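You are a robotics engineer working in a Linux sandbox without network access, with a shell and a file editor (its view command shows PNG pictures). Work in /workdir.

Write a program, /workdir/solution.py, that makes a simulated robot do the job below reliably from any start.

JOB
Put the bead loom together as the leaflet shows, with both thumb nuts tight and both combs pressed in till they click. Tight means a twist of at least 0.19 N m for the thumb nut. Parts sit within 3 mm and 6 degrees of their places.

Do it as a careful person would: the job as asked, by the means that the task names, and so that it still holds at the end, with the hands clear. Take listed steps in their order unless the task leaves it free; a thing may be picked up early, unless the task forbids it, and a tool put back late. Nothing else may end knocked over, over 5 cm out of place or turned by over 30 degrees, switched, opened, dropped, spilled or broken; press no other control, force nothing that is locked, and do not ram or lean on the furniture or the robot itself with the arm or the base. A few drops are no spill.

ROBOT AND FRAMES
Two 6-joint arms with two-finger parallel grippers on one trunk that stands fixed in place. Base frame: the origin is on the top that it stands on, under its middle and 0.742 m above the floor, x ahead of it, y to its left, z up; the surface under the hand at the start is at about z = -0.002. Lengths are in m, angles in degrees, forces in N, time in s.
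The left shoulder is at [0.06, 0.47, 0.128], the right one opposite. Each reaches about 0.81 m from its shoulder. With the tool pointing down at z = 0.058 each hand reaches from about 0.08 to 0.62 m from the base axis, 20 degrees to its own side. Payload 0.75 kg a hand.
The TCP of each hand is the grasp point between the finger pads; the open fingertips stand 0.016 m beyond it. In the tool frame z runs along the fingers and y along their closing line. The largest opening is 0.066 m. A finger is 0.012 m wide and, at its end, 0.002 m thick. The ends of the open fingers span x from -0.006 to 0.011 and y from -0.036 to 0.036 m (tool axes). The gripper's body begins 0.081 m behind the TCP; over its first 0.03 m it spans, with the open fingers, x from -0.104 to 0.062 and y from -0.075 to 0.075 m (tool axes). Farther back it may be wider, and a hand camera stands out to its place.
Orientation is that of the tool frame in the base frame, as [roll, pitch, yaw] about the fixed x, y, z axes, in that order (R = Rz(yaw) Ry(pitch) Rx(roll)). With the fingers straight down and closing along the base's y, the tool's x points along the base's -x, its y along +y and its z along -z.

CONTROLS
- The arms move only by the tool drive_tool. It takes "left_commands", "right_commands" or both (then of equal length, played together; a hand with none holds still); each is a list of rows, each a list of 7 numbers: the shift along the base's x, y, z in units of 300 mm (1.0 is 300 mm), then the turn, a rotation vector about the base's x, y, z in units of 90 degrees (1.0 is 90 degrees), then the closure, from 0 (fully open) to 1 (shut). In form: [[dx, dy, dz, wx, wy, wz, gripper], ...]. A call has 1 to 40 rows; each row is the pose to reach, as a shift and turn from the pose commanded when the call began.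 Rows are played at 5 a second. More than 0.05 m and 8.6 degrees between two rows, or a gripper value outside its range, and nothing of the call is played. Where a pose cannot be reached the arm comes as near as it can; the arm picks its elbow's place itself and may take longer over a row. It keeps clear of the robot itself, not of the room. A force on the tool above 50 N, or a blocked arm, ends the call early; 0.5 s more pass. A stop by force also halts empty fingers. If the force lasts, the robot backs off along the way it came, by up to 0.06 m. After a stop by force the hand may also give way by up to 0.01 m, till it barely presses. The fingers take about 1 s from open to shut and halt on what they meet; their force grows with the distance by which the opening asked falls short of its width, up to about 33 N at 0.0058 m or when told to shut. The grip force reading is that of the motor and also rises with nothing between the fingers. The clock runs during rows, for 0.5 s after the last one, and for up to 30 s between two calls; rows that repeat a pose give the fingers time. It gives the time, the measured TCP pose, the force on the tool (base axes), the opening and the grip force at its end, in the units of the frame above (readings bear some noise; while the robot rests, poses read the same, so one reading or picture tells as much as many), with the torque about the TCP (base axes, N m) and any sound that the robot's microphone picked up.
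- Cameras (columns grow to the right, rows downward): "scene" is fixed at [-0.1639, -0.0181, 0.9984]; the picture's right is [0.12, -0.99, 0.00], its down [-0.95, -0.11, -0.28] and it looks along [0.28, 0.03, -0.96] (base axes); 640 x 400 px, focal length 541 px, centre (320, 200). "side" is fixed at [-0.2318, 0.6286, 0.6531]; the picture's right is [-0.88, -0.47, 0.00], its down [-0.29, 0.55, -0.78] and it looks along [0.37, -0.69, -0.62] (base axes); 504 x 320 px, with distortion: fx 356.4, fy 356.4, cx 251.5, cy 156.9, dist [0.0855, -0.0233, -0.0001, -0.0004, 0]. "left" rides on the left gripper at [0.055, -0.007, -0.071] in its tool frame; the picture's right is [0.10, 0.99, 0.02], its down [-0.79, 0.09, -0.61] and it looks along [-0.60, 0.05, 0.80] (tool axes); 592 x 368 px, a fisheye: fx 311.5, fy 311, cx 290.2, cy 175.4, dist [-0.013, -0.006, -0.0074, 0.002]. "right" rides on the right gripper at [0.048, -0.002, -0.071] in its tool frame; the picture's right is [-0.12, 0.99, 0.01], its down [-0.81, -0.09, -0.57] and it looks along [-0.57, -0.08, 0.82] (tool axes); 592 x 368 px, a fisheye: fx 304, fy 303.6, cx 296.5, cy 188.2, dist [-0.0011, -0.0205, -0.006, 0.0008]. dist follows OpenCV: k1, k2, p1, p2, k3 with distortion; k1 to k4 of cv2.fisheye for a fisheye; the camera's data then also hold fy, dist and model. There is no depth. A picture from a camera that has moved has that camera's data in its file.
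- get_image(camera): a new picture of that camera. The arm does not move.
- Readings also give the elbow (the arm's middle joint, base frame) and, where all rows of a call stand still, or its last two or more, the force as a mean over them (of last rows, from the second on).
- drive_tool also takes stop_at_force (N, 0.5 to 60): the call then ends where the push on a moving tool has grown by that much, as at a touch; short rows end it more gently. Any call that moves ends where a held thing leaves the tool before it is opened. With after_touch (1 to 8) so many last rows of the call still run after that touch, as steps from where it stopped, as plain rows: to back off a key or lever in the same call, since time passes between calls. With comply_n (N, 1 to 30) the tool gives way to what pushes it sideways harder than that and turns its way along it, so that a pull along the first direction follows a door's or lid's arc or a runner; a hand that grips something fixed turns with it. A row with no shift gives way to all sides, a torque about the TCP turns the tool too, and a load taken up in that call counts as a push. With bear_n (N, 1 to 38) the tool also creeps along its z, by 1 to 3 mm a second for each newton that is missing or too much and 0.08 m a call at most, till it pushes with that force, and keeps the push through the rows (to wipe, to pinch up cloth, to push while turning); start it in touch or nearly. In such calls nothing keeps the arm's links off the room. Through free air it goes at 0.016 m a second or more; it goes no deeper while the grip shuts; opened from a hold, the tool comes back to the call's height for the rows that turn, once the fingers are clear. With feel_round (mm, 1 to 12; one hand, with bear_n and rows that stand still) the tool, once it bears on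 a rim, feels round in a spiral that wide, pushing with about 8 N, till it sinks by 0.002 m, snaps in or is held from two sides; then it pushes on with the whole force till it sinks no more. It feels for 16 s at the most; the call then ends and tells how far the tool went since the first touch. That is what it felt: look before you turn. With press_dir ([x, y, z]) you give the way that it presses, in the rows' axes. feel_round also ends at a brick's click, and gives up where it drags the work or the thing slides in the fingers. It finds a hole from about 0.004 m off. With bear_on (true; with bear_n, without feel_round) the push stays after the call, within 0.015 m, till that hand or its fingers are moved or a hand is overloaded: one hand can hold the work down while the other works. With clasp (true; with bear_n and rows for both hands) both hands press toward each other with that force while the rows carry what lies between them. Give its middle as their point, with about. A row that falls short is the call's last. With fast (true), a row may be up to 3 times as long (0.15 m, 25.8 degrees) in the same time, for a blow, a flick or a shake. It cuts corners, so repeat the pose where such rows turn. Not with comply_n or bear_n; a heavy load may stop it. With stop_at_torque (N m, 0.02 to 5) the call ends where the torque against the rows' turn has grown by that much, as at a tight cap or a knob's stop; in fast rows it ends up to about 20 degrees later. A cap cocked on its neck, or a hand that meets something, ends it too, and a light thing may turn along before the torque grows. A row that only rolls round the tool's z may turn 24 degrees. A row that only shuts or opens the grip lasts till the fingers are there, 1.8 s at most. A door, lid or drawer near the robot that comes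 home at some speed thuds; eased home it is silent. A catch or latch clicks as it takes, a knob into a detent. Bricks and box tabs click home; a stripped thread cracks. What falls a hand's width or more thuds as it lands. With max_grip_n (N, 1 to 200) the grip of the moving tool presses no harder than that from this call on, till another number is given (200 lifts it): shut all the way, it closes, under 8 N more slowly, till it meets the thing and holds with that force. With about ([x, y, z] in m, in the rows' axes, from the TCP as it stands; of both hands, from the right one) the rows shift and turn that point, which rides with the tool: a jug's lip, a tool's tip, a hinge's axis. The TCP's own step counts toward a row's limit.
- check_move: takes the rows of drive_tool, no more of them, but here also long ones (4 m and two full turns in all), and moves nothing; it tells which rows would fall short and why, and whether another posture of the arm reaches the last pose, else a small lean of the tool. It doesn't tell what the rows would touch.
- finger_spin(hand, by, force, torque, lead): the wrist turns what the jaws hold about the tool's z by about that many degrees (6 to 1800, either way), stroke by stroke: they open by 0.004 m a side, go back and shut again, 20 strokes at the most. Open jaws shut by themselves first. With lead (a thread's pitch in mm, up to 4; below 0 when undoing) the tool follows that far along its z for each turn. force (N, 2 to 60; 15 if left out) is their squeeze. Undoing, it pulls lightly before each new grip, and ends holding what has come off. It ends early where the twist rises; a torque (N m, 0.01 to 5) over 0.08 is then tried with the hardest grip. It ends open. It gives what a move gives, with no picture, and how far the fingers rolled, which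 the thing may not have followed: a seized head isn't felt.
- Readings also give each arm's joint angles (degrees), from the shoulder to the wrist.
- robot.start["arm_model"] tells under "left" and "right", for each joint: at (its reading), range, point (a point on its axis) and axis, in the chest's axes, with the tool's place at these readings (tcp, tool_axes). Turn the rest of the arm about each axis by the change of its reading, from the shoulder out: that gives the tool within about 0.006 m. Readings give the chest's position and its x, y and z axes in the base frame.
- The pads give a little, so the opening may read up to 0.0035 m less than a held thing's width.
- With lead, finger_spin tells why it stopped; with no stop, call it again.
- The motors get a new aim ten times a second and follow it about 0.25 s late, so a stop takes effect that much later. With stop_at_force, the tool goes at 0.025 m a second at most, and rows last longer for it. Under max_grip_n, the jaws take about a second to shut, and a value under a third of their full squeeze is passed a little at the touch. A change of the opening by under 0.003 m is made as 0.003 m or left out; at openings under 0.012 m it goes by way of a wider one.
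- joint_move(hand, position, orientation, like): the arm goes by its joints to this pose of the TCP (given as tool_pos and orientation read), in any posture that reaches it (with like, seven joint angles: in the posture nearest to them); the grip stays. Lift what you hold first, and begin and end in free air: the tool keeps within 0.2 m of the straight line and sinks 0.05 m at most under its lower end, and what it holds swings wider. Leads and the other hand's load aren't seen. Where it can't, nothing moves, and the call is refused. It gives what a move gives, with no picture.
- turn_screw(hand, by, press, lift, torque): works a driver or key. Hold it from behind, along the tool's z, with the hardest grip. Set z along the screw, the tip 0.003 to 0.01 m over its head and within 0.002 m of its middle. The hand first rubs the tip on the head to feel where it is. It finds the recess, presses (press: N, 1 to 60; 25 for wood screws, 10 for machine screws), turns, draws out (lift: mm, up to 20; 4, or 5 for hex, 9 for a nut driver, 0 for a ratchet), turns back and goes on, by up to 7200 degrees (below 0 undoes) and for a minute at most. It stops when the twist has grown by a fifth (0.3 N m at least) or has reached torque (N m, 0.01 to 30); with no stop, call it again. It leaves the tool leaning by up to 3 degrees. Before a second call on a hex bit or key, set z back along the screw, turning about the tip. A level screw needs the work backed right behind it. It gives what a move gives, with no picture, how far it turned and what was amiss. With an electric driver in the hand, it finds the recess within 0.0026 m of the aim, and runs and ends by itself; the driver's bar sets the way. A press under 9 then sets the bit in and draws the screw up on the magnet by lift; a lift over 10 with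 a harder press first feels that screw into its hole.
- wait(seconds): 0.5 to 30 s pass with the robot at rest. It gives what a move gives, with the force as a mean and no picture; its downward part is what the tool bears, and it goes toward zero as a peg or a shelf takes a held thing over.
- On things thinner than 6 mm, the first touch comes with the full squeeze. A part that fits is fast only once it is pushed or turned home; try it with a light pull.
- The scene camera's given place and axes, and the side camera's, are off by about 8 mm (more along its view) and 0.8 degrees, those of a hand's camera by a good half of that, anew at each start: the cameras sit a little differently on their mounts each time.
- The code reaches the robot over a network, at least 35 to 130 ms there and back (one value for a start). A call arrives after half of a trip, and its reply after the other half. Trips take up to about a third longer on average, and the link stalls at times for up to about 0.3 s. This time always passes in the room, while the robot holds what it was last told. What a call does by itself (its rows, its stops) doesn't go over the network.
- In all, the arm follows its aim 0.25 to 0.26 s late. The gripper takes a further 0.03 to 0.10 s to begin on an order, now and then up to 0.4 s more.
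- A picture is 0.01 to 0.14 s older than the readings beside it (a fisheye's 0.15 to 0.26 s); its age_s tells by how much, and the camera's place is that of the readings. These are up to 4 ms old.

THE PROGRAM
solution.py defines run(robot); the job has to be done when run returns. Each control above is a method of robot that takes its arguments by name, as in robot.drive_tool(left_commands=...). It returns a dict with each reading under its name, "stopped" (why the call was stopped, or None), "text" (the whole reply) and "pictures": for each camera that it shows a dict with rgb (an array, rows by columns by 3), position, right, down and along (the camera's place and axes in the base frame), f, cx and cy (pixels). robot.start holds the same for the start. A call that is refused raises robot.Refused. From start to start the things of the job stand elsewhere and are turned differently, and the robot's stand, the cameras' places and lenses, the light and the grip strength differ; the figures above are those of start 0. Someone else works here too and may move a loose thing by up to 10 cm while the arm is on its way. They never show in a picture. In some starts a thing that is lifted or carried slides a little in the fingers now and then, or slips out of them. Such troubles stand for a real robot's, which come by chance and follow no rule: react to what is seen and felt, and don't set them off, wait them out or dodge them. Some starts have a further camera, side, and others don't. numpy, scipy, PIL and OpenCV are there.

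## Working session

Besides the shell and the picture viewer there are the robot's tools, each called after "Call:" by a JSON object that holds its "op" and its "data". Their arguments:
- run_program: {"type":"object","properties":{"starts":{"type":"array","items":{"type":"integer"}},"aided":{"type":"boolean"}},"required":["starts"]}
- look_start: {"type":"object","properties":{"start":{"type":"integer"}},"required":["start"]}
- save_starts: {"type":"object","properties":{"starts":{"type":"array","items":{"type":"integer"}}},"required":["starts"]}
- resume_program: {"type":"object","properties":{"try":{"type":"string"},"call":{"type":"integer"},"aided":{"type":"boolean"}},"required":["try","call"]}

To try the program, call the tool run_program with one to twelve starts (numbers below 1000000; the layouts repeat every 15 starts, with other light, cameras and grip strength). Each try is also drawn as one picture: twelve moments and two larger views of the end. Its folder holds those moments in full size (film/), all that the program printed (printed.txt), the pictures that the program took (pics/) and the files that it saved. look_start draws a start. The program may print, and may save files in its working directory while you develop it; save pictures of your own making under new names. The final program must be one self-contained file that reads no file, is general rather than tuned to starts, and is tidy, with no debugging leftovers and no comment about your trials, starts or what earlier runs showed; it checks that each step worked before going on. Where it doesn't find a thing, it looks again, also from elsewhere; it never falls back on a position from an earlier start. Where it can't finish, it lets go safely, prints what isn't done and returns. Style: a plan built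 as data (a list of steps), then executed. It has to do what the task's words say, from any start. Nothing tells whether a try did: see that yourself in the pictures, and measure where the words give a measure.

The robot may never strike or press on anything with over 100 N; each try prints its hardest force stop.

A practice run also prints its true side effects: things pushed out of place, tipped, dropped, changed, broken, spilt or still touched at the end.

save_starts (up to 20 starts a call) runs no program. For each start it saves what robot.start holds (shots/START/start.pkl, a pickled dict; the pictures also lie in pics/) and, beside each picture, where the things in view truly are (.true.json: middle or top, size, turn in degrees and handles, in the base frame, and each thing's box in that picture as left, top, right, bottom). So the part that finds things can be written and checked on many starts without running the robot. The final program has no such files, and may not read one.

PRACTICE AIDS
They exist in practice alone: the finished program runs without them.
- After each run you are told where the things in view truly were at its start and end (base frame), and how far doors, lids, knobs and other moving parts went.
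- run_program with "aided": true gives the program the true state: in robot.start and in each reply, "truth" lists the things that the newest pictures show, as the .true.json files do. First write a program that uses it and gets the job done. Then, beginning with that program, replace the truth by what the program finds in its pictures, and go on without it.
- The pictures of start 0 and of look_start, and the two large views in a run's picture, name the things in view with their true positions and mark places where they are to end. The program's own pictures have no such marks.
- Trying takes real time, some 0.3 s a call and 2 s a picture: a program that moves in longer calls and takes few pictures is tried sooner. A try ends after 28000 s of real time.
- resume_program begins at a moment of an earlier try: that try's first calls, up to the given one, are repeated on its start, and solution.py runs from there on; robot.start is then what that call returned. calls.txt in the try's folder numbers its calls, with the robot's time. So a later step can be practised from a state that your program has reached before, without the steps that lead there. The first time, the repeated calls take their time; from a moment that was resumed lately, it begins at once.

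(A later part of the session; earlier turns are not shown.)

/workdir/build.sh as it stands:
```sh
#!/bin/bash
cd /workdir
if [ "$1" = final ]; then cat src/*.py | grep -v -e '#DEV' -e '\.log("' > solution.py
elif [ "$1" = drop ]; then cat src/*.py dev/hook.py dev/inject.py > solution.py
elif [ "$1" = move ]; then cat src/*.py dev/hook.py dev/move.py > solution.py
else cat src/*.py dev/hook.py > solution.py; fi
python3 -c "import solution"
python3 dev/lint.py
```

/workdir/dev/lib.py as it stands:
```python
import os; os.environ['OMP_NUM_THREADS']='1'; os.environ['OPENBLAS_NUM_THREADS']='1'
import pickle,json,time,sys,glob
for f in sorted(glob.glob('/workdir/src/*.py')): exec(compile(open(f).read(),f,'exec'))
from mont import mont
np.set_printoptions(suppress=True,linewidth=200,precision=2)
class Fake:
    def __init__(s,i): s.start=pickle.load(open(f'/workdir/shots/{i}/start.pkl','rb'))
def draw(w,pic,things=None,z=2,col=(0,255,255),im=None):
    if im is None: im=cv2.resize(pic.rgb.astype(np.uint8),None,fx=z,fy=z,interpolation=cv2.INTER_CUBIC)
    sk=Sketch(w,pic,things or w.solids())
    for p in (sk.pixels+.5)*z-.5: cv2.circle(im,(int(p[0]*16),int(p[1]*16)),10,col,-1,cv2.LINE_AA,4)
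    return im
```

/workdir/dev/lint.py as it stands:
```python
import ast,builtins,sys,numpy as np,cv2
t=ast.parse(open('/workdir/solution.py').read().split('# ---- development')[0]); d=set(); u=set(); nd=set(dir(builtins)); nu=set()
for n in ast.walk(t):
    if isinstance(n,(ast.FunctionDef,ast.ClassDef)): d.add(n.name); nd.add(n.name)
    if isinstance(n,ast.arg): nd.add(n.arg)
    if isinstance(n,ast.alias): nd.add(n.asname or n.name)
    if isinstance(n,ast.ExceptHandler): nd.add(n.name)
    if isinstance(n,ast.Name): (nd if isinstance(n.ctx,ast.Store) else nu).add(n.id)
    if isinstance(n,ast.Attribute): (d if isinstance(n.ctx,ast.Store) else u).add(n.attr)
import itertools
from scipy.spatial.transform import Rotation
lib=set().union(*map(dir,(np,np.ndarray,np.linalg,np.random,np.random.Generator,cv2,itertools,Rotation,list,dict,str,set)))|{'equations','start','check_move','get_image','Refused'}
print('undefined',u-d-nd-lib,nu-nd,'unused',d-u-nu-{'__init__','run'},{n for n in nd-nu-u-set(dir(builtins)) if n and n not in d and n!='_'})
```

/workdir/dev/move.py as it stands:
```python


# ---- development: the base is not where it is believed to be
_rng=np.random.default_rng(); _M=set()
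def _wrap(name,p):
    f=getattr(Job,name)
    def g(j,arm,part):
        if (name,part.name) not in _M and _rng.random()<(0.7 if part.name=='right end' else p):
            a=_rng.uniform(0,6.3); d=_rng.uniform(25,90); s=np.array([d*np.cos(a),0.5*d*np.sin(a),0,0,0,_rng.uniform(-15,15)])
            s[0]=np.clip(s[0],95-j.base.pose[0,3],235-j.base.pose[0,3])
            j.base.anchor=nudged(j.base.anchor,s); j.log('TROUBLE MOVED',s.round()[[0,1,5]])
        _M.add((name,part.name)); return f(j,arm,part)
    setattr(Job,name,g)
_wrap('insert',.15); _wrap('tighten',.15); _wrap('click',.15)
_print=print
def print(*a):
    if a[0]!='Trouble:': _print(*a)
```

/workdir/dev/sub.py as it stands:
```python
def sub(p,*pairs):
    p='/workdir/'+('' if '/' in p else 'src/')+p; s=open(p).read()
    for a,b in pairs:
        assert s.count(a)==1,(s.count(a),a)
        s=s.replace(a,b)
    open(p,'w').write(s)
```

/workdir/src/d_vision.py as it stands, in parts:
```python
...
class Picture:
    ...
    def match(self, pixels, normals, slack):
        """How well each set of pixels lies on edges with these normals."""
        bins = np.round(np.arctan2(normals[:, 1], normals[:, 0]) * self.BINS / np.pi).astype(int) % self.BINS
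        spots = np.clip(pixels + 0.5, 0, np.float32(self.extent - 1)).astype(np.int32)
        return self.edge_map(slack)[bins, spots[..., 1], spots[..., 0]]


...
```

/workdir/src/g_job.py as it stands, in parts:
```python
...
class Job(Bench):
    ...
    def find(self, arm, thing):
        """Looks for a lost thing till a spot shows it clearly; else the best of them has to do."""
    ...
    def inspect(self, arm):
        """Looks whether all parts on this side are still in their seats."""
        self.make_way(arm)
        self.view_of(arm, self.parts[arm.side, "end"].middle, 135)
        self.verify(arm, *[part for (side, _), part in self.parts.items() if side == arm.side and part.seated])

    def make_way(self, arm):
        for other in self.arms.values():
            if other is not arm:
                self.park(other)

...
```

Call:
{"op": "run_program", "data": {"starts": [41,43,45,49], "aided": true}}

```text
start 41: the program ran to its end; ended at 462 s after 138 calls; force stops 0; side effects: none; picture: runs/020_start41/film.png
truly, at the start (base frame, m): loom base middle [0.183, -0.001, 0.024], turned -99.0 degrees; loom end middle [0.223, 0.232, 0.043], turned -3.0 degrees; roller middle [0.183, 0.317, 0.021], turned -93.0 degrees; loom end middle [0.186, -0.241, 0.043], turned -4.0 degrees; roller middle [0.136, -0.321, 0.021], turned -94.0 degrees; thread spool middle [0.228, -0.327, 0.032], turned -94.0 degrees; warp comb middle [0.093, 0.238, 0.022], turned -3.0 degrees; thumb nut middle [0.091, 0.322, 0.022], turned 87.0 degrees; warp comb middle [0.056, -0.232, 0.022], turned -4.0 degrees; thumb nut middle [0.044, -0.315, 0.022], turned 86.0 degrees; loom leaflet middle [0.42, -0.034, 0.13], turned -91.0 degrees; brooch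 back middle [0.412, 0.332, 0.031], turned -92.0 degrees; left loom parts board middle [0.181, 0.272, 0.008], turned -93.0 degrees; steel bench block middle [0.412, 0.332, 0.01], turned -92.0 degrees; right loom parts board middle [0.139, -0.276, 0.008], turned -94.0 degrees; wire jig plate middle [0.407, -0.368, 0.005], turned -92.0 degrees
truly, at the end (base frame, m): loom base middle [0.183, -0.001, 0.024], turned -99.0 degrees; loom end middle [0.223, 0.232, 0.043], turned -3.0 degrees; roller middle [0.183, 0.317, 0.021], turned -93.0 degrees; loom end middle [0.141, -0.239, 0.043], turned -29.0 degrees; roller middle [0.136, -0.321, 0.021], turned -94.0 degrees; thread spool middle [0.228, -0.327, 0.032], turned -94.0 degrees; warp comb middle [0.093, 0.238, 0.022], turned -3.0 degrees; thumb nut middle [0.091, 0.322, 0.022], turned 87.0 degrees; warp comb middle [0.056, -0.232, 0.022], turned -4.0 degrees; thumb nut middle [0.044, -0.315, 0.022], turned 86.0 degrees; right loom parts board middle [0.139, -0.276, 0.008], turned -94.0 degrees; left loom parts board middle [0.181, 0.272, 0.008], turned -93.0 degrees; wire jig plate middle [0.407, -0.368, 0.005], turned -92.0 degrees; brooch back middle [0.412, 0.332, 0.031], turned -92.0 degrees; steel bench block middle [0.412, 0.332, 0.01], turned -92.0 degrees; loom leaflet middle [0.42, -0.034, 0.13], turned -91.0 degrees
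Not done: fit the right end, fit the left end, fit the right nut, tighten the right nut, fit the left nut, tighten the left nut, fit the right comb, click the right comb, fit the left comb, click the left comb, fit the right roller, fit the left roller, fit the right spool
real 820

start 43: the program ran to its end; ended at 664 s after 172 calls; force stops 0; side effects: none; picture: runs/020_start43/film.png
truly, at the start (base frame, m): loom base middle [0.128, 0.012, 0.026], turned -97.0 degrees; loom end middle [0.232, 0.248, 0.044], turned 2.0 degrees; roller middle [0.185, 0.329, 0.022], turned -88.0 degrees; loom end middle [0.192, -0.225, 0.044], turned -6.0 degrees; roller middle [0.14, -0.303, 0.022], turned -96.0 degrees; thread spool middle [0.231, -0.312, 0.033], turned -96.0 degrees; warp comb middle [0.103, 0.242, 0.024], turned 2.0 degrees; thumb nut middle [0.094, 0.325, 0.024], turned 92.0 degrees; warp comb middle [0.063, -0.212, 0.024], turned -6.0 degrees; thumb nut middle [0.049, -0.294, 0.024], turned 84.0 degrees; loom leaflet middle [0.421, -0.009, 0.132], turned -93.0 degrees; brooch back middle [0.407, 0.34, 0.035], turned -93.0 degrees; steel bench block middle [0.407, 0.34, 0.013], turned -93.0 degrees; left loom parts board middle [0.187, 0.284, 0.01], turned -88.0 degrees; right loom parts board middle [0.144, -0.258, 0.01], turned -96.0 degrees; wire jig plate middle [0.395, -0.36, 0.007], turned -93.0 degrees
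truly, at the end (base frame, m): loom base middle [0.128, 0.012, 0.026], turned -97.0 degrees; loom end middle [0.232, 0.249, 0.044], turned 51.0 degrees; roller middle [0.185, 0.329, 0.022], turned -88.0 degrees; loom end middle [0.116, -0.085, 0.053], turned -97.0 degrees; roller middle [0.14, -0.303, 0.022], turned -96.0 degrees; thread spool middle [0.231, -0.312, 0.033], turned -96.0 degrees; warp comb middle [0.103, 0.242, 0.024], turned 2.0 degrees; thumb nut middle [0.094, 0.325, 0.024], turned 92.0 degrees; warp comb middle [0.063, -0.212, 0.024], turned -6.0 degrees; thumb nut middle [0.049, -0.294, 0.024], turned 84.0 degrees; left loom parts board middle [0.187, 0.284, 0.01], turned -88.0 degrees; right loom parts board middle [0.144, -0.258, 0.01], turned -96.0 degrees; brooch back middle [0.407, 0.34, 0.035], turned -93.0 degrees; steel bench block middle [0.407, 0.34, 0.013], turned -93.0 degrees; wire jig plate middle [0.395, -0.36, 0.007], turned -93.0 degrees; loom leaflet middle [0.421, -0.009, 0.132], turned -93.0 degrees
Not done: fit the left end, fit the right nut, tighten the right nut, fit the left nut, tighten the left nut, fit the right comb, click the right comb, fit the left comb, click the left comb, fit the right roller, fit the left roller, fit the right spool
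real 1232

start 45: the program ran to its end; ended at 1127 s after 779 calls; force stops 0; side effects: none; picture: runs/020_start45/film.png
truly, at the start (base frame, m): loom base middle [0.138, 0.01, 0.024], turned -85.0 degrees; loom end middle [0.181, 0.246, 0.042], turned 8.0 degrees; roller middle [0.127, 0.32, 0.02], turned -82.0 degrees; loom end middle [0.236, -0.221, 0.042], turned 1.0 degrees; roller middle [0.194, -0.302, 0.02], turned -89.0 degrees; thread spool middle [0.283, -0.3, 0.031], turned -89.0 degrees; warp comb middle [0.056, 0.228, 0.022], turned 8.0 degrees; thumb nut middle [0.039, 0.307, 0.022], turned 98.0 degrees; warp comb middle [0.109, -0.223, 0.022], turned 1.0 degrees; thumb nut middle [0.105, -0.304, 0.022], turned 91.0 degrees; loom leaflet middle [0.421, 0.037, 0.13], turned -87.0 degrees; right loom parts board middle [0.193, -0.258, 0.008], turned -89.0 degrees; brooch back middle [0.361, 0.37, 0.033], turned -84.0 degrees; left loom parts board middle [0.134, 0.276, 0.008], turned -82.0 degrees; steel bench block middle [0.361, 0.37, 0.011], turned -84.0 degrees; wire jig plate middle [0.451, -0.324, 0.006], turned -84.0 degrees
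truly, at the end (base frame, m): loom base middle [0.136, 0.017, 0.024], turned -92.0 degrees; loom end middle [0.139, 0.111, 0.05], turned 88.0 degrees; roller middle [0.141, 0.157, 0.056], turned -92.0 degrees; loom end middle [0.134, -0.079, 0.05], turned -91.0 degrees; roller middle [0.134, -0.125, 0.056], turned -91.0 degrees; thread spool middle [0.136, 0.017, 0.039], turned -21.0 degrees; warp comb middle [0.139, 0.118, 0.086], turned 88.0 degrees; thumb nut middle [0.138, 0.069, 0.034], turned 102.0 degrees; warp comb middle [0.134, -0.085, 0.086], turned -91.0 degrees; thumb nut middle [0.135, -0.036, 0.034], turned 136.0 degrees; right loom parts board middle [0.193, -0.259, 0.008], turned -89.0 degrees; left loom parts board middle [0.133, 0.277, 0.008], turned -82.0 degrees; brooch back middle [0.361, 0.37, 0.033], turned -84.0 degrees; steel bench block middle [0.361, 0.37, 0.011], turned -84.0 degrees; wire jig plate middle [0.451, -0.324, 0.006], turned -84.0 degrees; loom leaflet middle [0.421, 0.037, 0.13], turned -87.0 degrees
The loom is together.
real 1476

start 49: the program ran to its end; ended at 462 s after 129 calls; force stops 0; side effects: none; picture: runs/020_start49/film.png
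truly, at the start (base frame, m): loom base middle [0.201, -0.007, 0.02], turned -89.0 degrees; loom end middle [0.23, 0.218, 0.039], turned -5.0 degrees; roller middle [0.193, 0.303, 0.017], turned -95.0 degrees; loom end middle [0.206, -0.252, 0.039], turned -3.0 degrees; roller middle [0.158, -0.332, 0.017], turned -93.0 degrees; thread spool middle [0.249, -0.337, 0.028], turned -93.0 degrees; warp comb middle [0.102, 0.228, 0.018], turned -5.0 degrees; thumb nut middle [0.103, 0.31, 0.018], turned 85.0 degrees; warp comb middle [0.078, -0.245, 0.018], turned -3.0 degrees; thumb nut middle [0.068, -0.327, 0.018], turned 87.0 degrees; loom leaflet middle [0.427, -0.039, 0.126], turned -95.0 degrees; brooch back middle [0.425, 0.302, 0.03], turned -95.0 degrees; steel bench block middle [0.425, 0.302, 0.008], turned -95.0 degrees; left loom parts board middle [0.19, 0.259, 0.004], turned -95.0 degrees; right loom parts board middle [0.161, -0.287, 0.004], turned -93.0 degrees; wire jig plate middle [0.387, -0.397, 0.001], turned -95.0 degrees
truly, at the end (base frame, m): loom base middle [0.201, -0.007, 0.02], turned -89.0 degrees; loom end middle [0.23, 0.218, 0.039], turned -5.0 degrees; roller middle [0.193, 0.303, 0.017], turned -95.0 degrees; loom end middle [0.204, -0.253, 0.039], turned -51.0 degrees; roller middle [0.158, -0.332, 0.017], turned -93.0 degrees; thread spool middle [0.249, -0.337, 0.028], turned -93.0 degrees; warp comb middle [0.102, 0.228, 0.018], turned -5.0 degrees; thumb nut middle [0.103, 0.31, 0.018], turned 85.0 degrees; warp comb middle [0.078, -0.245, 0.018], turned -3.0 degrees; thumb nut middle [0.068, -0.327, 0.018], turned 87.0 degrees; right loom parts board middle [0.161, -0.287, 0.004], turned -93.0 degrees; left loom parts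 board middle [0.19, 0.259, 0.004], turned -95.0 degrees; wire jig plate middle [0.387, -0.397, 0.001], turned -95.0 degrees; brooch back middle [0.425, 0.302, 0.03], turned -95.0 degrees; steel bench block middle [0.425, 0.302, 0.008], turned -95.0 degrees; loom leaflet middle [0.427, -0.039, 0.126], turned -95.0 degrees
Not done: fit the right end, fit the left end, fit the right nut, tighten the right nut, fit the left nut, tighten the left nut, fit the right comb, click the right comb, fit the left comb, click the left comb, fit the right roller, fit the left roller, fit the right spool
real 858
```

```bash
cd /workdir && python3 dev/st.py 020 | cut -c1-500; for r in 41 43 49; do python3 dev/br.py 020_start$r "MOVED" "XXXX" f | sed 's/ ([0-9.]*s)//g; s/| fit [^|]* s=[0-9.]* base:[0-9./]* \(Rend:[0-9./]* \)\?|/|/g;s/| fit [^|]* s=[0-9.]* base:[0-9./]* \(Rend:[0-9./]* \)\?|/|/g; s/ s=[0-9.]*//g' | grep "^STEP" | head -1 | cut -c1-1000; done; cd dev; python3 ov.py 020_start41 "[6,7,8,9,10,11]" r
```

```text
41 Ren0 !MOVED [-52.   1.   7.]! !base is not where it was! Ren0 !base is nowhere to be seen! Ren0 !base is nowhere to be seen! Ren0 !base is nowhere to be seen! Ren0 !base is nowhere to be seen! Ren0 !base is nowhere to be seen! Ren0 !base is nowhere to be seen! Ren0 !base is nowhere to be seen! | seat 0 look 0.27 F 18
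43 Ren1 Len0 !MOVED [59. 29. 12.]! !base is not where it was! Len0 !base is nowhere to be seen! Len0 !base is nowhere to be seen! Len0 !base is nowhere to be seen! Len0 !base is nowhere to be seen! Len0 !base is nowhere to be seen! Len0 !base is nowhere to be seen! Len0 !base is nowhere to be seen! | seat 0.69 look 0.22 F 20
45 Ren1ff Len1 Rnu1 T34:42,28,27 Lnu1f T33:40,36,11 Rco1~snap Lco1f C~snap Rro1f(grips 2) Lro2fff Rsp1f | seat 0.55 look 0.57 F 23
49 Ren0 !MOVED [-61. -30.  -8.]! !base is not where it was! Ren0 !base is nowhere to be seen! Ren0 !base is nowhere to be seen! Ren0 !base is nowhere to be seen! Ren0 !base is nowhere to be seen! Ren0 !base is nowhere to be seen! Ren0 !base is nowhere to be seen! Ren0 !base is nowhere to be seen! | seat 0 look 0.37 F 20
STEP fit right end | P6 | fit 0.65 chi 2 Lboard:0.57/61 Lend:0.75/150 | fit 0.14 chi 2 base:0.14/171 | fit 0.20 chi 0 base:0.20/66 | fit 0.33 chi 3 base:0.36/106 | fit 0.12 chi 5 base:0.13/118 | P7 | fit 0.65 chi 4 Rboard:0.66/28 Lboard:0.58/61 Lend:0.74/115 Lroller:0.76/23 | fit 0.20 chi 2 base:0.20/76 | fit 0.19 chi 1 base:0.20/101 | fit 0.24 chi 4 base:0.26/154 | fit 0.13 chi 0 base:0.11/93 | P8 | fit 0.65 chi 1 Rboard:0.84/36 | fit 0.20 chi 16 base:0.25/62 | fit 0.29 chi 5 base:0.33/62 | fit 0.36 chi 1 base:0.39/73 | fit 0.15 chi 2 base:0.15/85 | P9 | fit 0.70 chi 3 Lboard:0.69/35 Lend:0.75/172 Lroller:0.78/13 | fit 0.20 chi 2 base:0.21/78 | fit 0.49 chi 6 base:0.57/72 | fit 0.14 chi 0 base:0.14/140 | fit 0.20 chi 1 base:0.20/102 | P10 | fit 0.67 chi 2 Rboard:0.67/82 Rcomb:0.68/58 Rroller:0.94/5 Rspool:0.72/104 Lboard:0.69/15 | fit 0.14 chi 3 base:0.15/103 | fit 0.16 chi 0 base:0.15/77 | fit 0.20 chi 4 base:0.22/134 | fit 0.15 chi 2 base:0.15/122 | P11 | fit 0.71 chi 1 Lboard:0.72/
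STEP fit left end | P13 | fit 0.53 chi 0 Rboard:0.87/6 Lboard:0.79/11 | fit 0.17 chi 4 base:0.18/26 Rend:0.18/95 | fit 0.39 chi 4 base:0.71/39 Rend:0.29/70 | fit 0.13 chi 1 base:0.21/107 Rend:0.07/148 | fit 0.18 chi 11 base:0.32/19 Rend:0.19/60 | likely 0.3 [123.5 11.4 24.6] | P14 | fit 0.51 chi 3 Rboard:0.58/60 Rspool:0.54/53 | fit 0.13 chi 7 base:0.19/154 Rend:0.12/222 | fit 0.16 chi 2 base:0.12/10 Rend:0.16/76 | fit 0.16 chi 9 base:0.30/8 Rend:0.18/80 | fit 0.10 chi 2 base:0.14/89 Rend:0.09/171 | close | P15 | fit 0.61 chi 0 Rboard:0.67/56 Rspool:0.51/38 Lboard:0.70/80 | fit 0.21 chi 2 base:0.27/30 Rend:0.07/8 | fit 0.35 chi 2 base:0.37/106 | fit 0.16 chi 14 base:0.21/101 Rend:0.20/111 | fit 0.21 chi 2 base:0.14/67 Rend:0.29/69 | P16 | fit 0.50 chi 4 Rboard:0.48/11 Lboard:0.75/21 | fit 0.55 chi 33 base:0.73/101 Rend:0.61/99 | fit 0.22 chi 17 base:0.29/40 | fit 0.35 chi 15 base:0.58/102 Rend:0.28/141 | fit 0.20 chi 7 base:0.22/52 Rend:0.21/105 | P17 | fit 0.50 chi 2 Rboard:0.58/119 R
STEP fit right end | P6 | fit 0.65 chi 2 Lboard:0.53/37 Lend:0.72/152 Lroller:0.89/13 | fit 0.19 chi 1 base:0.20/64 | fit 0.23 chi 2 base:0.24/132 | fit 0.19 chi 1 base:0.20/130 | fit 0.25 chi 3 base:0.27/73 | likely 0.2 [193.6 -3.3 19.0] | P7 | fit 0.64 chi 0 Lboard:0.69/46 Lend:0.72/48 | fit 0.27 chi 1 base:0.32/21 | fit 0.21 chi 2 base:0.22/41 | fit 0.14 chi 11 base:0.16/143 | fit 0.20 chi 4 base:0.21/31 | close [(-0.7, 0), (-0.8, 0), (-0.8, 0)] | P8 | fit 0.59 chi 3 Rboard:0.65/65 Lboard:0.60/73 Lend:0.67/77 Lnut:0.58/20 Lcomb:0.47/48 Lroller:0.73/26 | fit 0.32 chi 10 base:0.39/52 | fit 0.16 chi 2 base:0.17/108 | fit 0.19 chi 1 base:0.19/88 | fit 0.15 chi 11 base:0.18/90 | P9 | fit 0.67 chi 1 Rboard:0.78/54 Lboard:0.98/5 | fit 0.23 chi 1 base:0.24/127 | fit 0.24 chi 2 base:0.25/106 | fit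 0.16 chi 3 base:0.17/83 | fit 0.13 chi 9 base:0.15/129 | P10 | fit 0.73 chi 1 Lboard:0.86/12 Lend:0.80/66 Lroller:0.81/30 | fit 0.30 chi 8 base:0.35/64 | fit 0.18 chi 0 base:0.17/100 | fit 0.09 chi
```

View /tmp/m.jpg

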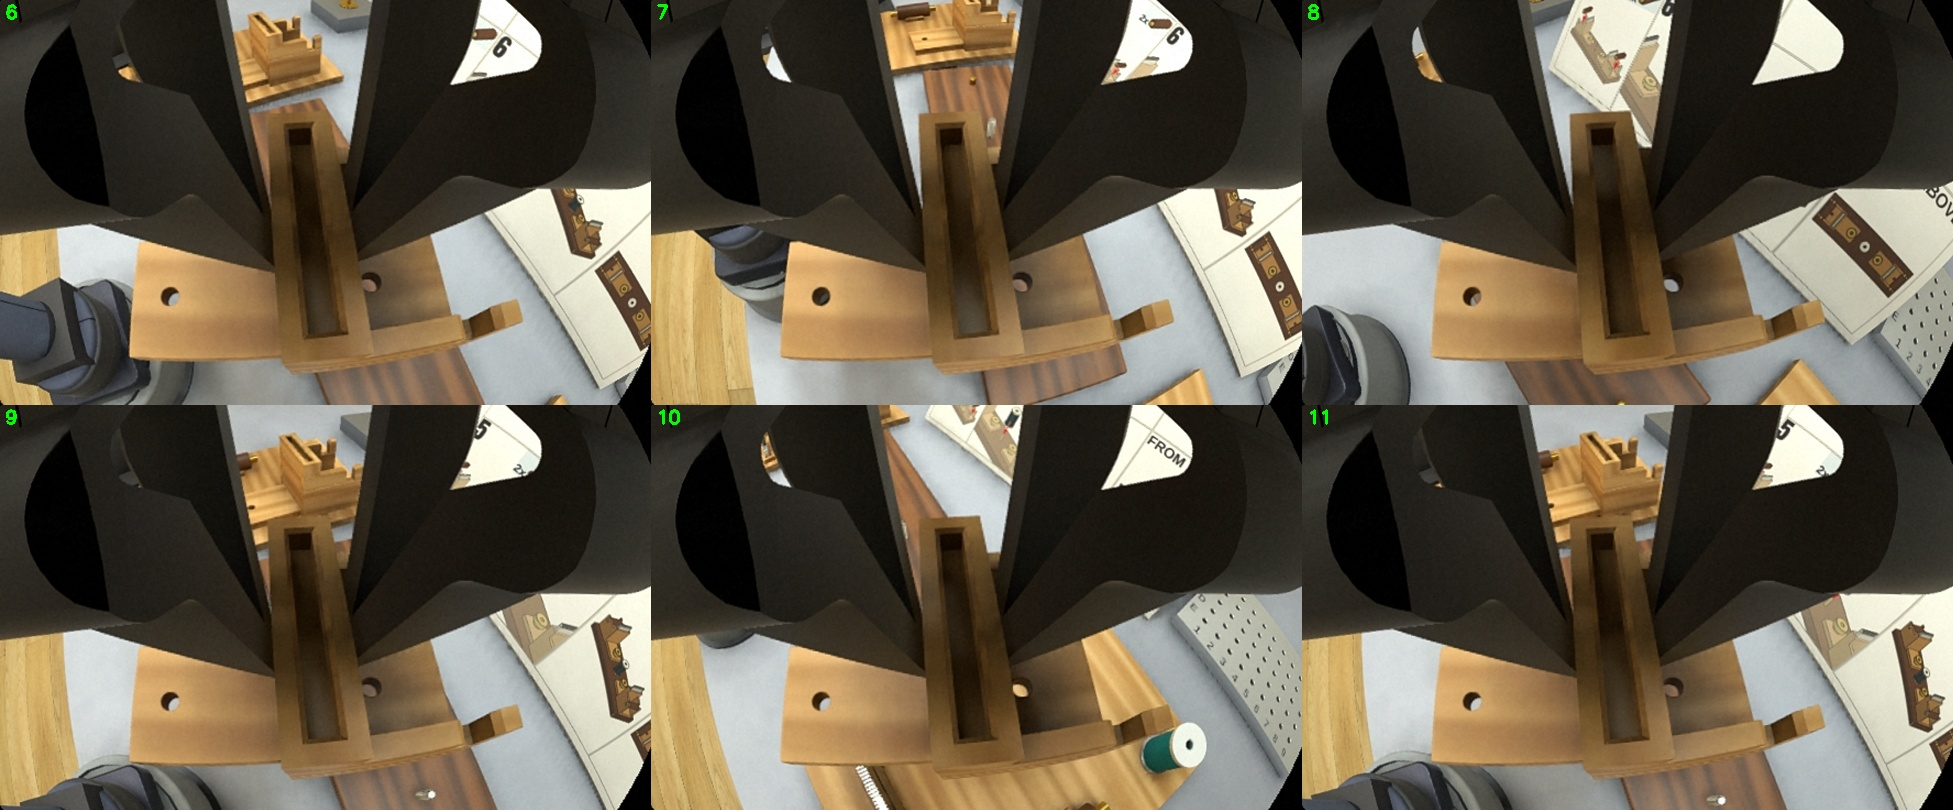

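```bash
cd /workdir/dev && python3 - <<'E'
from sub import sub
sub('g_job.py',
('''        self.make_way(arm)
        for thing in (self.base, part):
            if thing.lost:
                self.find(arm, thing)
''','''        if self.base.lost:
            seeker = next(hand for hand in (arm, *self.arms.values()) if not hand.load)
            self.make_way(seeker)
            self.find(seeker, self.base)
        self.make_way(arm)
        if part.lost:
            self.find(arm, part)
'''))
E
cd .. && ./build.sh move; for r in 015 016 017 019 020; do echo -n "$r: "; python3 dev/st.py $r | grep -o -e "^[0-9]*" -e "[RL]ro[1-9]f*" | sed 's/ro//' | tr '\n' ' '; echo; done; python3 dev/br.py 019_start39 "STEP fit left roller" "TROUBLE" vs | cut -c1-200 | tail -4; python3 dev/br.py 020_start45 "STEP fit left roller" "STEP fit right spool" T | sed 's/.*in hand//; s/| look [^|]*//g; s/| <\(nut\|comb\|end\|board\)[^|]*//g' | cut -c1-2000
```

```text
undefined {'findall', '_replace'} set() unused {'tighten', '__str__', 'click'} set()
015: 27 R1 L1 28 R1f L1 29 R1f L1f 30 R1 L1 31 R2f L2 32 R1 L1f 33 R1 L1f 34 R1ff L1 35 R1 L1f 36 R1 L1f 37 R1 L2fff 38 R1 L1f 
016: 39 R1 40 L1 41 R1 L1f 42 R1 L1f 43 R2ff L1 44 R1ff L1f 45 R1f L3fff 46 R1f L2f 47 R1 L3ffff 48 L1 
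017: 39 40 R1f L1f 42 R1 L1f 43 R1 L1f 47 48 R2ff L1 49 R2ff L3fff 50 R1 L1f 
019: 39 R1 L1 
020: 41 43 45 R1f L2fff 49 
709:4 (112.1,318.9,56.4) F(0,-0,5) M-0.02 w35.3  | short [0.6 0.7 0.0] | P75 | look left roller 0.8 1 | 
711:3 (112.2,321.9,46.4) F(1,0,5) M-0.01 w35.3  | short [-0.1 -0.0 0.2] | 
712:4 (111.6,324.4,36.7) F(-0,-1,20) M-0.02 w27.3  | short [-0.3 0.6 -1.6] | 
713:2 (111.5,324.2,36.5) F(-2,1,23) M-0.05 w27.1 

 [0.1 0.1 -0.7 -0.0 0.1 0.2] | c | chose 14.2 -2.0 14.2 0.0 | c | chose 14.2 -2.0 14.2 0.0 | <roller 145,155,88 -91 19> | P72 | <roller 141,153,85 -92 19> | <roller 141,154,78 -92 19> | P73 | hover [0.8 0.3 22.3 -0.0 -0.3 0.2] | <roller 139,154,78 -92 19> | <roller 140,154,78 -92 19> | trimmed [0.1 0.1 22.2 -0.1 -0.1 -0.0] | <roller 140,153,75 -92 19> | sink 2.8 [0.2 -0.6] | <roller 140,154,74 -92 19> | sink 3.2 [0.0 -0.5] | <roller 140,153,72 -92 19> | sink 6.1 [-0.4 -0.6] | <roller 140,153,72 -92 20> | sink 6.3 [-0.4 -0.5] | touch [-0.4 -0.5 15.9 -0.3 0.1 -0.1] | 710:bear_n=4 feel_round=3 press_dir=[0, 0, -1] F -0.3 STOP5 it sank and bears again, or is held from two sides [sync] ['the left tool went since | <roller 140,154,64 -93 19> | felt [-0.4 0.3 8.3 0.2 0.2 -0.5] | <roller 140,154,63 -93 19> | sink 1.3 [-0.0 -0.1] | <roller 140,154,62 -93 19> | sink 2.5 [-0.0 -0.3] | down [-0.5 -0.0 5.8 -0.4 -0.2 -0.8] | 713:bear_n=4 feel_round=3 press_dir=[0, 0, -1] F 3.7 STOP5 it sank and bears again, or is held from two sides [sync] ['the left tool went since | <roller 140,154,60 -93 19> | felt [-0.4 0.2 3.7 0.1 0.3 -0.9] | sink 0.0 [0.0 -0.1] | down [-0.4 0.1 3.7 -0.3 0.1 -1.0] | P74 | seen [-0.2 0.3 4.2 -0.4 -5.8 0.5] | <roller 139,154,88 -93 19> | <roller 139,154,80 -92 18> | P75 | hover [-0.1 -0.2 24.5 -0.3 -0.0 0.1] | trimmed [-0.1 -0.2 24.5 -0.3 -0.0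 0.1] | <roller 140,154,77 -92 18> | sink 2.9 [1.0 -0.1] | <roller 139,154,73 -92 17> | sink 6.7 [-0.9 -0.1] | <roller 139,153,71 -92 17> | sink 8.5 [-0.1 -0.5] | <roller 140,153,68 -92 17> | sink 11.8 [-0.1 -0.9] | <roller 140,153,68 -91 18> | sink 12.3 [0.1 -1.0] | <roller 140,154,67 -91 18> | sink 13.1 [0.3 -0.4] | touch [0.3 -0.4 11.4 -0.5 0.3 -0.2] | 725:bear_n=4 feel_round=3 press_dir=[0, 0, -1] F -0.8 STOP5 it sank and bears again, or is held from two sides [sync] ['the left tool went since | <roller 140,154,56 -91 18> | felt [0.4 0.4 1.0 -0.3 -0.1 0.2] | sink -0.0 [-0.0 0.0] | down [0.4 0.4 1.0 -0.3 -0.1 0.1] | P7
```

```bash
cd /workdir && sed -i "s/_wrap('tighten',.15); _wrap('click',.15)/_wrap('tighten',.35); _wrap('click',.35)/" dev/move.py && ./build.sh move
```

```text
undefined {'findall', '_replace'} set() unused {'tighten', 'click', '__str__'} set()
```

Call:
{"op": "run_program", "data": {"starts": [41,43,49,50], "aided": true}}

```text
start 41: the program ran to its end; ended at 1187 s after 785 calls; force stops 0; side effects: none; picture: runs/021_start41/film.png
truly, at the start (base frame, m): loom base middle [0.183, -0.001, 0.024], turned -99.0 degrees; loom end middle [0.223, 0.232, 0.043], turned -3.0 degrees; roller middle [0.183, 0.317, 0.021], turned -93.0 degrees; loom end middle [0.186, -0.241, 0.043], turned -4.0 degrees; roller middle [0.136, -0.321, 0.021], turned -94.0 degrees; thread spool middle [0.228, -0.327, 0.032], turned -94.0 degrees; warp comb middle [0.093, 0.238, 0.022], turned -3.0 degrees; thumb nut middle [0.091, 0.322, 0.022], turned 87.0 degrees; warp comb middle [0.056, -0.232, 0.022], turned -4.0 degrees; thumb nut middle [0.044, -0.315, 0.022], turned 86.0 degrees; loom leaflet middle [0.42, -0.034,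 0.13], turned -91.0 degrees; brooch back middle [0.412, 0.332, 0.031], turned -92.0 degrees; left loom parts board middle [0.181, 0.272, 0.008], turned -93.0 degrees; steel bench block middle [0.412, 0.332, 0.01], turned -92.0 degrees; right loom parts board middle [0.139, -0.276, 0.008], turned -94.0 degrees; wire jig plate middle [0.407, -0.368, 0.005], turned -92.0 degrees
truly, at the end (base frame, m): loom base middle [0.2, 0.005, 0.024], turned -103.0 degrees; loom end middle [0.222, 0.101, 0.051], turned 77.0 degrees; roller middle [0.233, 0.147, 0.058], turned -102.0 degrees; loom end middle [0.178, -0.09, 0.051], turned -103.0 degrees; roller middle [0.169, -0.137, 0.058], turned -103.0 degrees; thread spool middle [0.201, 0.006, 0.041], turned -43.0 degrees; warp comb middle [0.224, 0.107, 0.088], turned 77.0 degrees; thumb nut middle [0.212, 0.058, 0.035], turned 151.0 degrees; warp comb middle [0.177, -0.097, 0.088], turned -103.0 degrees; thumb nut middle [0.188, -0.048, 0.035], turned 179.0 degrees; left loom parts board middle [0.181, 0.271, 0.008], turned -93.0 degrees; right loom parts board middle [0.139, -0.276, 0.008], turned -94.0 degrees; brooch back middle [0.412, 0.332, 0.031], turned -92.0 degrees; steel bench block middle [0.412, 0.332, 0.01], turned -92.0 degrees; wire jig plate middle [0.407, -0.368, 0.005], turned -92.0 degrees; loom leaflet middle [0.42, -0.034, 0.13], turned -91.0 degrees
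The loom is together.
real 1611

start 43: the program ran to its end; ended at 1128 s after 785 calls; force stops 0; side effects: none; picture: runs/021_start43/film.png
truly, at the start (base frame, m): loom base middle [0.128, 0.012, 0.026], turned -97.0 degrees; loom end middle [0.232, 0.248, 0.044], turned 2.0 degrees; roller middle [0.185, 0.329, 0.022], turned -88.0 degrees; loom end middle [0.192, -0.225, 0.044], turned -6.0 degrees; roller middle [0.14, -0.303, 0.022], turned -96.0 degrees; thread spool middle [0.231, -0.312, 0.033], turned -96.0 degrees; warp comb middle [0.103, 0.242, 0.024], turned 2.0 degrees; thumb nut middle [0.094, 0.325, 0.024], turned 92.0 degrees; warp comb middle [0.063, -0.212, 0.024], turned -6.0 degrees; thumb nut middle [0.049, -0.294, 0.024], turned 84.0 degrees; loom leaflet middle [0.421, -0.009, 0.132], turned -93.0 degrees; brooch back middle [0.407, 0.34, 0.035], turned -93.0 degrees; steel bench block middle [0.407, 0.34, 0.013], turned -93.0 degrees; left loom parts board middle [0.187, 0.284, 0.01], turned -88.0 degrees; right loom parts board middle [0.144, -0.258, 0.01], turned -96.0 degrees; wire jig plate middle [0.395, -0.36, 0.007], turned -93.0 degrees
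truly, at the end (base frame, m): loom base middle [0.122, 0.012, 0.026], turned -101.0 degrees; loom end middle [0.14, 0.107, 0.053], turned 80.0 degrees; roller middle [0.149, 0.153, 0.059], turned -100.0 degrees; loom end middle [0.104, -0.084, 0.053], turned -100.0 degrees; roller middle [0.095, -0.131, 0.059], turned -100.0 degrees; thread spool middle [0.122, 0.012, 0.042], turned -41.0 degrees; warp comb middle [0.141, 0.114, 0.089], turned 79.0 degrees; thumb nut middle [0.132, 0.064, 0.036], turned -101.0 degrees; warp comb middle [0.103, -0.091, 0.089], turned -100.0 degrees; thumb nut middle [0.112, -0.041, 0.036], turned -72.0 degrees; left loom parts board middle [0.187, 0.284, 0.01], turned -88.0 degrees; right loom parts board middle [0.144, -0.258, 0.01], turned -96.0 degrees; brooch back middle [0.407, 0.34, 0.035], turned -93.0 degrees; steel bench block middle [0.407, 0.34, 0.013], turned -93.0 degrees; wire jig plate middle [0.395, -0.36, 0.007], turned -93.0 degrees; loom leaflet middle [0.421, -0.009, 0.132], turned -93.0 degrees
The loom is together.
real 1399

start 49: the program ran to its end; ended at 1258 s after 838 calls; force stops 0; side effects: none; picture: runs/021_start49/film.png
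truly, at the start (base frame, m): loom base middle [0.201, -0.007, 0.02], turned -89.0 degrees; loom end middle [0.23, 0.218, 0.039], turned -5.0 degrees; roller middle [0.193, 0.303, 0.017], turned -95.0 degrees; loom end middle [0.206, -0.252, 0.039], turned -3.0 degrees; roller middle [0.158, -0.332, 0.017], turned -93.0 degrees; thread spool middle [0.249, -0.337, 0.028], turned -93.0 degrees; warp comb middle [0.102, 0.228, 0.018], turned -5.0 degrees; thumb nut middle [0.103, 0.31, 0.018], turned 85.0 degrees; warp comb middle [0.078, -0.245, 0.018], turned -3.0 degrees; thumb nut middle [0.068, -0.327, 0.018], turned 87.0 degrees; loom leaflet middle [0.427, -0.039, 0.126], turned -95.0 degrees; brooch back middle [0.425, 0.302, 0.03], turned -95.0 degrees; steel bench block middle [0.425, 0.302, 0.008], turned -95.0 degrees; left loom parts board middle [0.19, 0.259, 0.004], turned -95.0 degrees; right loom parts board middle [0.161, -0.287, 0.004], turned -93.0 degrees; wire jig plate middle [0.387, -0.397, 0.001], turned -95.0 degrees
truly, at the end (base frame, m): loom base middle [0.213, 0.026, 0.02], turned -96.0 degrees; loom end middle [0.223, 0.122, 0.047], turned 84.0 degrees; roller middle [0.229, 0.168, 0.053], turned -96.0 degrees; loom end middle [0.203, -0.07, 0.047], turned -96.0 degrees; roller middle [0.199, -0.117, 0.053], turned -96.0 degrees; thread spool middle [0.214, 0.026, 0.036], turned -26.0 degrees; warp comb middle [0.224, 0.129, 0.083], turned 84.0 degrees; thumb nut middle [0.219, 0.079, 0.031], turned -66.0 degrees; warp comb middle [0.203, -0.077, 0.083], turned -96.0 degrees; thumb nut middle [0.208, -0.027, 0.031], turned -26.0 degrees; left loom parts board middle [0.19, 0.269, 0.004], turned -94.0 degrees; right loom parts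 board middle [0.161, -0.287, 0.004], turned -93.0 degrees; brooch back middle [0.425, 0.302, 0.03], turned -95.0 degrees; steel bench block middle [0.425, 0.302, 0.008], turned -95.0 degrees; wire jig plate middle [0.387, -0.397, 0.001], turned -95.0 degrees; loom leaflet middle [0.427, -0.039, 0.126], turned -95.0 degrees
The loom is together.
real 1664

start 50: the program ran to its end; ended at 1245 s after 786 calls; force stops 0; side effects: none; picture: runs/021_start50/film.png
truly, at the start (base frame, m): loom base middle [0.123, -0.005, 0.025], turned -96.0 degrees; loom end middle [0.193, 0.221, 0.042], turned -11.0 degrees; roller middle [0.167, 0.307, 0.021], turned -101.0 degrees; loom end middle [0.18, -0.258, 0.042], turned -8.0 degrees; roller middle [0.127, -0.33, 0.021], turned -98.0 degrees; thread spool middle [0.214, -0.342, 0.032], turned -98.0 degrees; warp comb middle [0.07, 0.245, 0.023], turned -11.0 degrees; thumb nut middle [0.081, 0.324, 0.023], turned 79.0 degrees; warp comb middle [0.057, -0.24, 0.023], turned -8.0 degrees; thumb nut middle [0.041, -0.318, 0.023], turned 82.0 degrees; loom leaflet middle [0.409, -0.038, 0.131], turned -93.0 degrees; brooch back middle [0.398, 0.308, 0.033], turned -93.0 degrees; steel bench block middle [0.398, 0.308, 0.012], turned -93.0 degrees; right loom parts board middle [0.133, -0.287, 0.009], turned -98.0 degrees; left loom parts board middle [0.158, 0.264, 0.009], turned -101.0 degrees; wire jig plate middle [0.379, -0.392, 0.007], turned -93.0 degrees
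truly, at the end (base frame, m): loom base middle [0.119, 0.0, 0.025], turned -94.0 degrees; loom end middle [0.126, 0.093, 0.05], turned 86.0 degrees; roller middle [0.13, 0.138, 0.056], turned -94.0 degrees; loom end middle [0.112, -0.094, 0.05], turned -94.0 degrees; roller middle [0.109, -0.139, 0.056], turned -94.0 degrees; thread spool middle [0.119, 0.0, 0.04], turned -34.0 degrees; warp comb middle [0.126, 0.1, 0.085], turned 86.0 degrees; thumb nut middle [0.122, 0.051, 0.035], turned 80.0 degrees; warp comb middle [0.111, -0.101, 0.085], turned -94.0 degrees; thumb nut middle [0.115, -0.052, 0.035], turned 86.0 degrees; left loom parts board middle [0.158, 0.265, 0.009], turned -101.0 degrees; right loom parts board middle [0.133, -0.288, 0.009], turned -98.0 degrees; brooch back middle [0.398, 0.308, 0.033], turned -93.0 degrees; steel bench block middle [0.398, 0.308, 0.012], turned -93.0 degrees; wire jig plate middle [0.379, -0.392, 0.007], turned -93.0 degrees; loom leaflet middle [0.409, -0.038, 0.131], turned -93.0 degrees
The loom is together.
real 1656
```

```bash
cd /workdir && python3 dev/st.py 021 | cut -c1-700; cat > dev/bs.py <<'E'
# base shift per step
import re,glob,sys,numpy as np
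for d in sorted(glob.glob(f'/workdir/runs/{sys.argv[1]}*')):
    st=None; last=None; out={}; prev=''
    for l in open(d+'/trace.txt'):
        m=re.match(r'\s*# STEP (\w)\w+ (\w)\w+ (\w\w)',l)
        if m: st=''.join(m.groups())
        m=re.match(r"\s*TRUE \('loom base', \((.*?)\), (.*?),",l)
        if m:
            p=np.r_[np.array(eval(m.group(1)))[:2]*1e3,float(m.group(2))]
            if last is not None: out[st]=out.get(st,0)+p-last
            last=p
    print(d[-11:],*[f"{k}{np.int32(v.round()).tolist()}".replace(' ','') for k,v in out.items() if abs(v).max()>2.5])
E
python3 dev/bs.py 021; python3 dev/bs.py 019; python3 dev/bs.py 020_start45
```

```text
41 Ren1 Len1ff Rnu1f T34:48,29,27 Lnu1f T42:38,37,31 !MOVED [-48.  37.   1.]! Rco1f~snap Lco1~snap Rro1 Lro1 Rsp0 !MOVED [-58.   0.  -7.]! !base is not where it was! found>Rsp1 | seat 0.53 look -0.05 F 22
43 Ren0(slid [0, 0, 13, 0, 0, 0]) !MOVED [ 63.   5. -14.]! !base is not where it was! found>Ren1 Len1 Rnu1 T41:39,23,11 Lnu1 T39:35,34,33 !MOVED [-14. -13.  -2.]! Rco1(slid [3, 0, 0, -1, 1, 0])~snap Lco1f~snap Rro1f Lro1 !MOVED [44. 12. -1.]! Rsp1 | seat 0.44 look 0.0 F 23
49 Ren0 !MOVED [38.  6. -2.]! !base is not where it was! found>Ren1f Len1 Rnu1f T38:37,35,32 !MOVED [-66. -23.   7.]! Lnu1 T39:31,29,26 Rco1~snap Lco2f~snap Rro1 Lro3ffff !MOVED [-48.  21. -14.]! Rsp1 | seat 0.56 look 0.21 F 22
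50 Ren1 !MOVED [-25. -31.  12.]! Len1 Rnu1 T33:31,29,22 !MOVED [ -4. -19.  -4.]! Lnu1 T32:35,32,29 !MOVED [-24.  16.   4.]! Rco1f C32~snap Lco1f C20~snap Rro1 Lro0 !MOVED [32. -7. -5.]! !base is not where it was! found>Lro2ff Rsp1f | seat 0.5 look 0.0 F 34
021_start41 flen[1,-4,0] frnu[7,-6,2] trnu[10,22,-4] flnu[-1,-5,0]
021_start43 trnu[-4,5,-3] tlnu[-3,-5,-1]
021_start49 fren[0,4,0] trnu[4,18,-6] tlnu[1,6,-1] flro[4,-6,0] frsp[2,9,0]
021_start50 trnu[3,0,0] tlnu[-7,3,1] flro[0,3,1]
019_start39 flen[1,-3,0] trnu[0,12,-2] tlnu[0,-7,-6]
020_start45 trnu[-3,11,-5] tlnu[1,-11,-2] frro[1,3,0] frsp[0,4,0]
```

```bash
cd /workdir && for r in 021_start41 021_start49; do python3 dev/br.py $r "STEP tighten right" "STEP fit left nut" B | sed 's/| look [^|]*//g; s/| seated [^|]*//g; s/<base \([0-9-]*,[0-9-]*\),[0-9]* \([0-9-]*\) 0>/<\1,\2>/g; s/spin [-0-9.]*/S/g; s/wring /w/g; s/ | / /g' | cut -c1-900; done
```

```text
STEP tighten right nut P23 
sweep 44 6.6 [-0.3 -0.9 13.9] <192,-12,-97> <189,-12,-98> S <192,-9,-97> <191,-9,-98> S <192,-9,-98> S <191,-8,-98> <192,-7,-98> S <193,-6,-98> S P24 
sweep 28 5.4 [-1.0 -2.3 1.8] <192,-6,-98> <193,-4,-98> S <194,-5,-98> S <193,-5,-98> <194,-4,-98> S <192,-5,-98> S <193,-4,-99> <194,-3,-98> S P25 
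sweep 28 4.4 [-1.2 -4.7 2.5] S <193,-3,-99> S <193,-2,-99> S <194,-1,-98> S <193,-1,-99> <195,1,-98> S P26 
sweep 28 3.7 [-1.1 -6.2 2.4] <195,0,-98> <195,2,-98> S <194,2,-99> S <195,4,-99> S <194,3,-99> <196,4,-99> S <193,3,-99> <196,5,-99> S P27 
sweep 28 2.8 [0.5 -6.6 2.6] <195,5,-99> <196,6,-99> S <195,6,-99> <196,7,-99> S <195,7,-99> <198,9,-99> S S <197,9,-99> S P28 
sweep 28 1.9 [-0.5 -6.7 0.3] <198,9,-99> S <196,8,-99> S <199,10,-99> S <197,10,-99> S <198,10,-99> S P29 
sweep 28 1.1 [-0.5 -3.6 0.4] w0.0 w0.0 w0.0 w0.0 w0.0 <196,9,-99> w0.0 w-0.0 w-0.0 <196,10,-99> w0.0 w0.0 w0.0 w0.0 w0.0 w0.0 w0.0 w0.0 w0.3 w0.3 w0.3 <201,10,-101> w0.2 w0.5 P30 

STEP tighten right nut 
TROUBLE MOVED [-66.0 -23.0 7.0] P27 
sweep 52 7.3 [-0.2 0.1 13.3] <202,1,-89> <201,1,-89> S <201,0,-90> S <201,1,-90> <201,2,-90> S <202,2,-90> S <203,3,-90> S P28 
sweep 44 6.4 [-1.4 1.9 1.7] <202,2,-91> S <203,4,-90> <202,1,-91> S <204,4,-91> <202,3,-92> S <202,3,-92> <203,4,-91> <203,4,-92> S <204,5,-92> <204,4,-92> S P29 
sweep 24 4.8 [0.1 3.2 3.5] <204,3,-92> S <204,2,-92> S S <203,3,-92> S <203,3,-92> <205,4,-92> S P30 
sweep 24 4.1 [-0.5 2.7 1.6] <205,6,-92> S S <204,6,-92> <205,8,-92> S <204,7,-93> S <204,8,-93> <205,8,-93> S P31 
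sweep 24 3.0 [-0.4 -0.3 1.8] <205,9,-93> S <204,9,-93> S <205,10,-93> S <204,10,-93> <205,11,-93> S <204,11,-93> <206,12,-93> S P32 
sweep 24 2.2 [-0.7 -2.3 2.3] <205,12,-93> <205,13,-93> S <206,15,-93> S <205,15,-93> <207,17,-93> S <205,16,-94> <206,17,-93> S <207,18,-93> S P33 
sweep 24 1.3 [-0.2 -5.4 0.2] <206,18,-94> <208,19,-93> S <207,18,-94> w0.1 w0.0 w0.1 w0.0 w-0.0 <207,19,-94> w0.0 w0.0 w0.0 <206,19,-94> w0.0 w-0.0 w-0.0 w0.0 w0.0 w0.0 w-0.0 w-0.0 P34 
sweep 24 0.6 [0.5 -1.8 -0.9] <205,18,-94> w0.0 w-0.0 w-0.0 w0.0 w-0.0 w-0.0 w0.0 w-0.0 w-0.0 w0.1 w0.3 w0.3 <205,18,-95> w0.4 <205,18,-95> P35 
```

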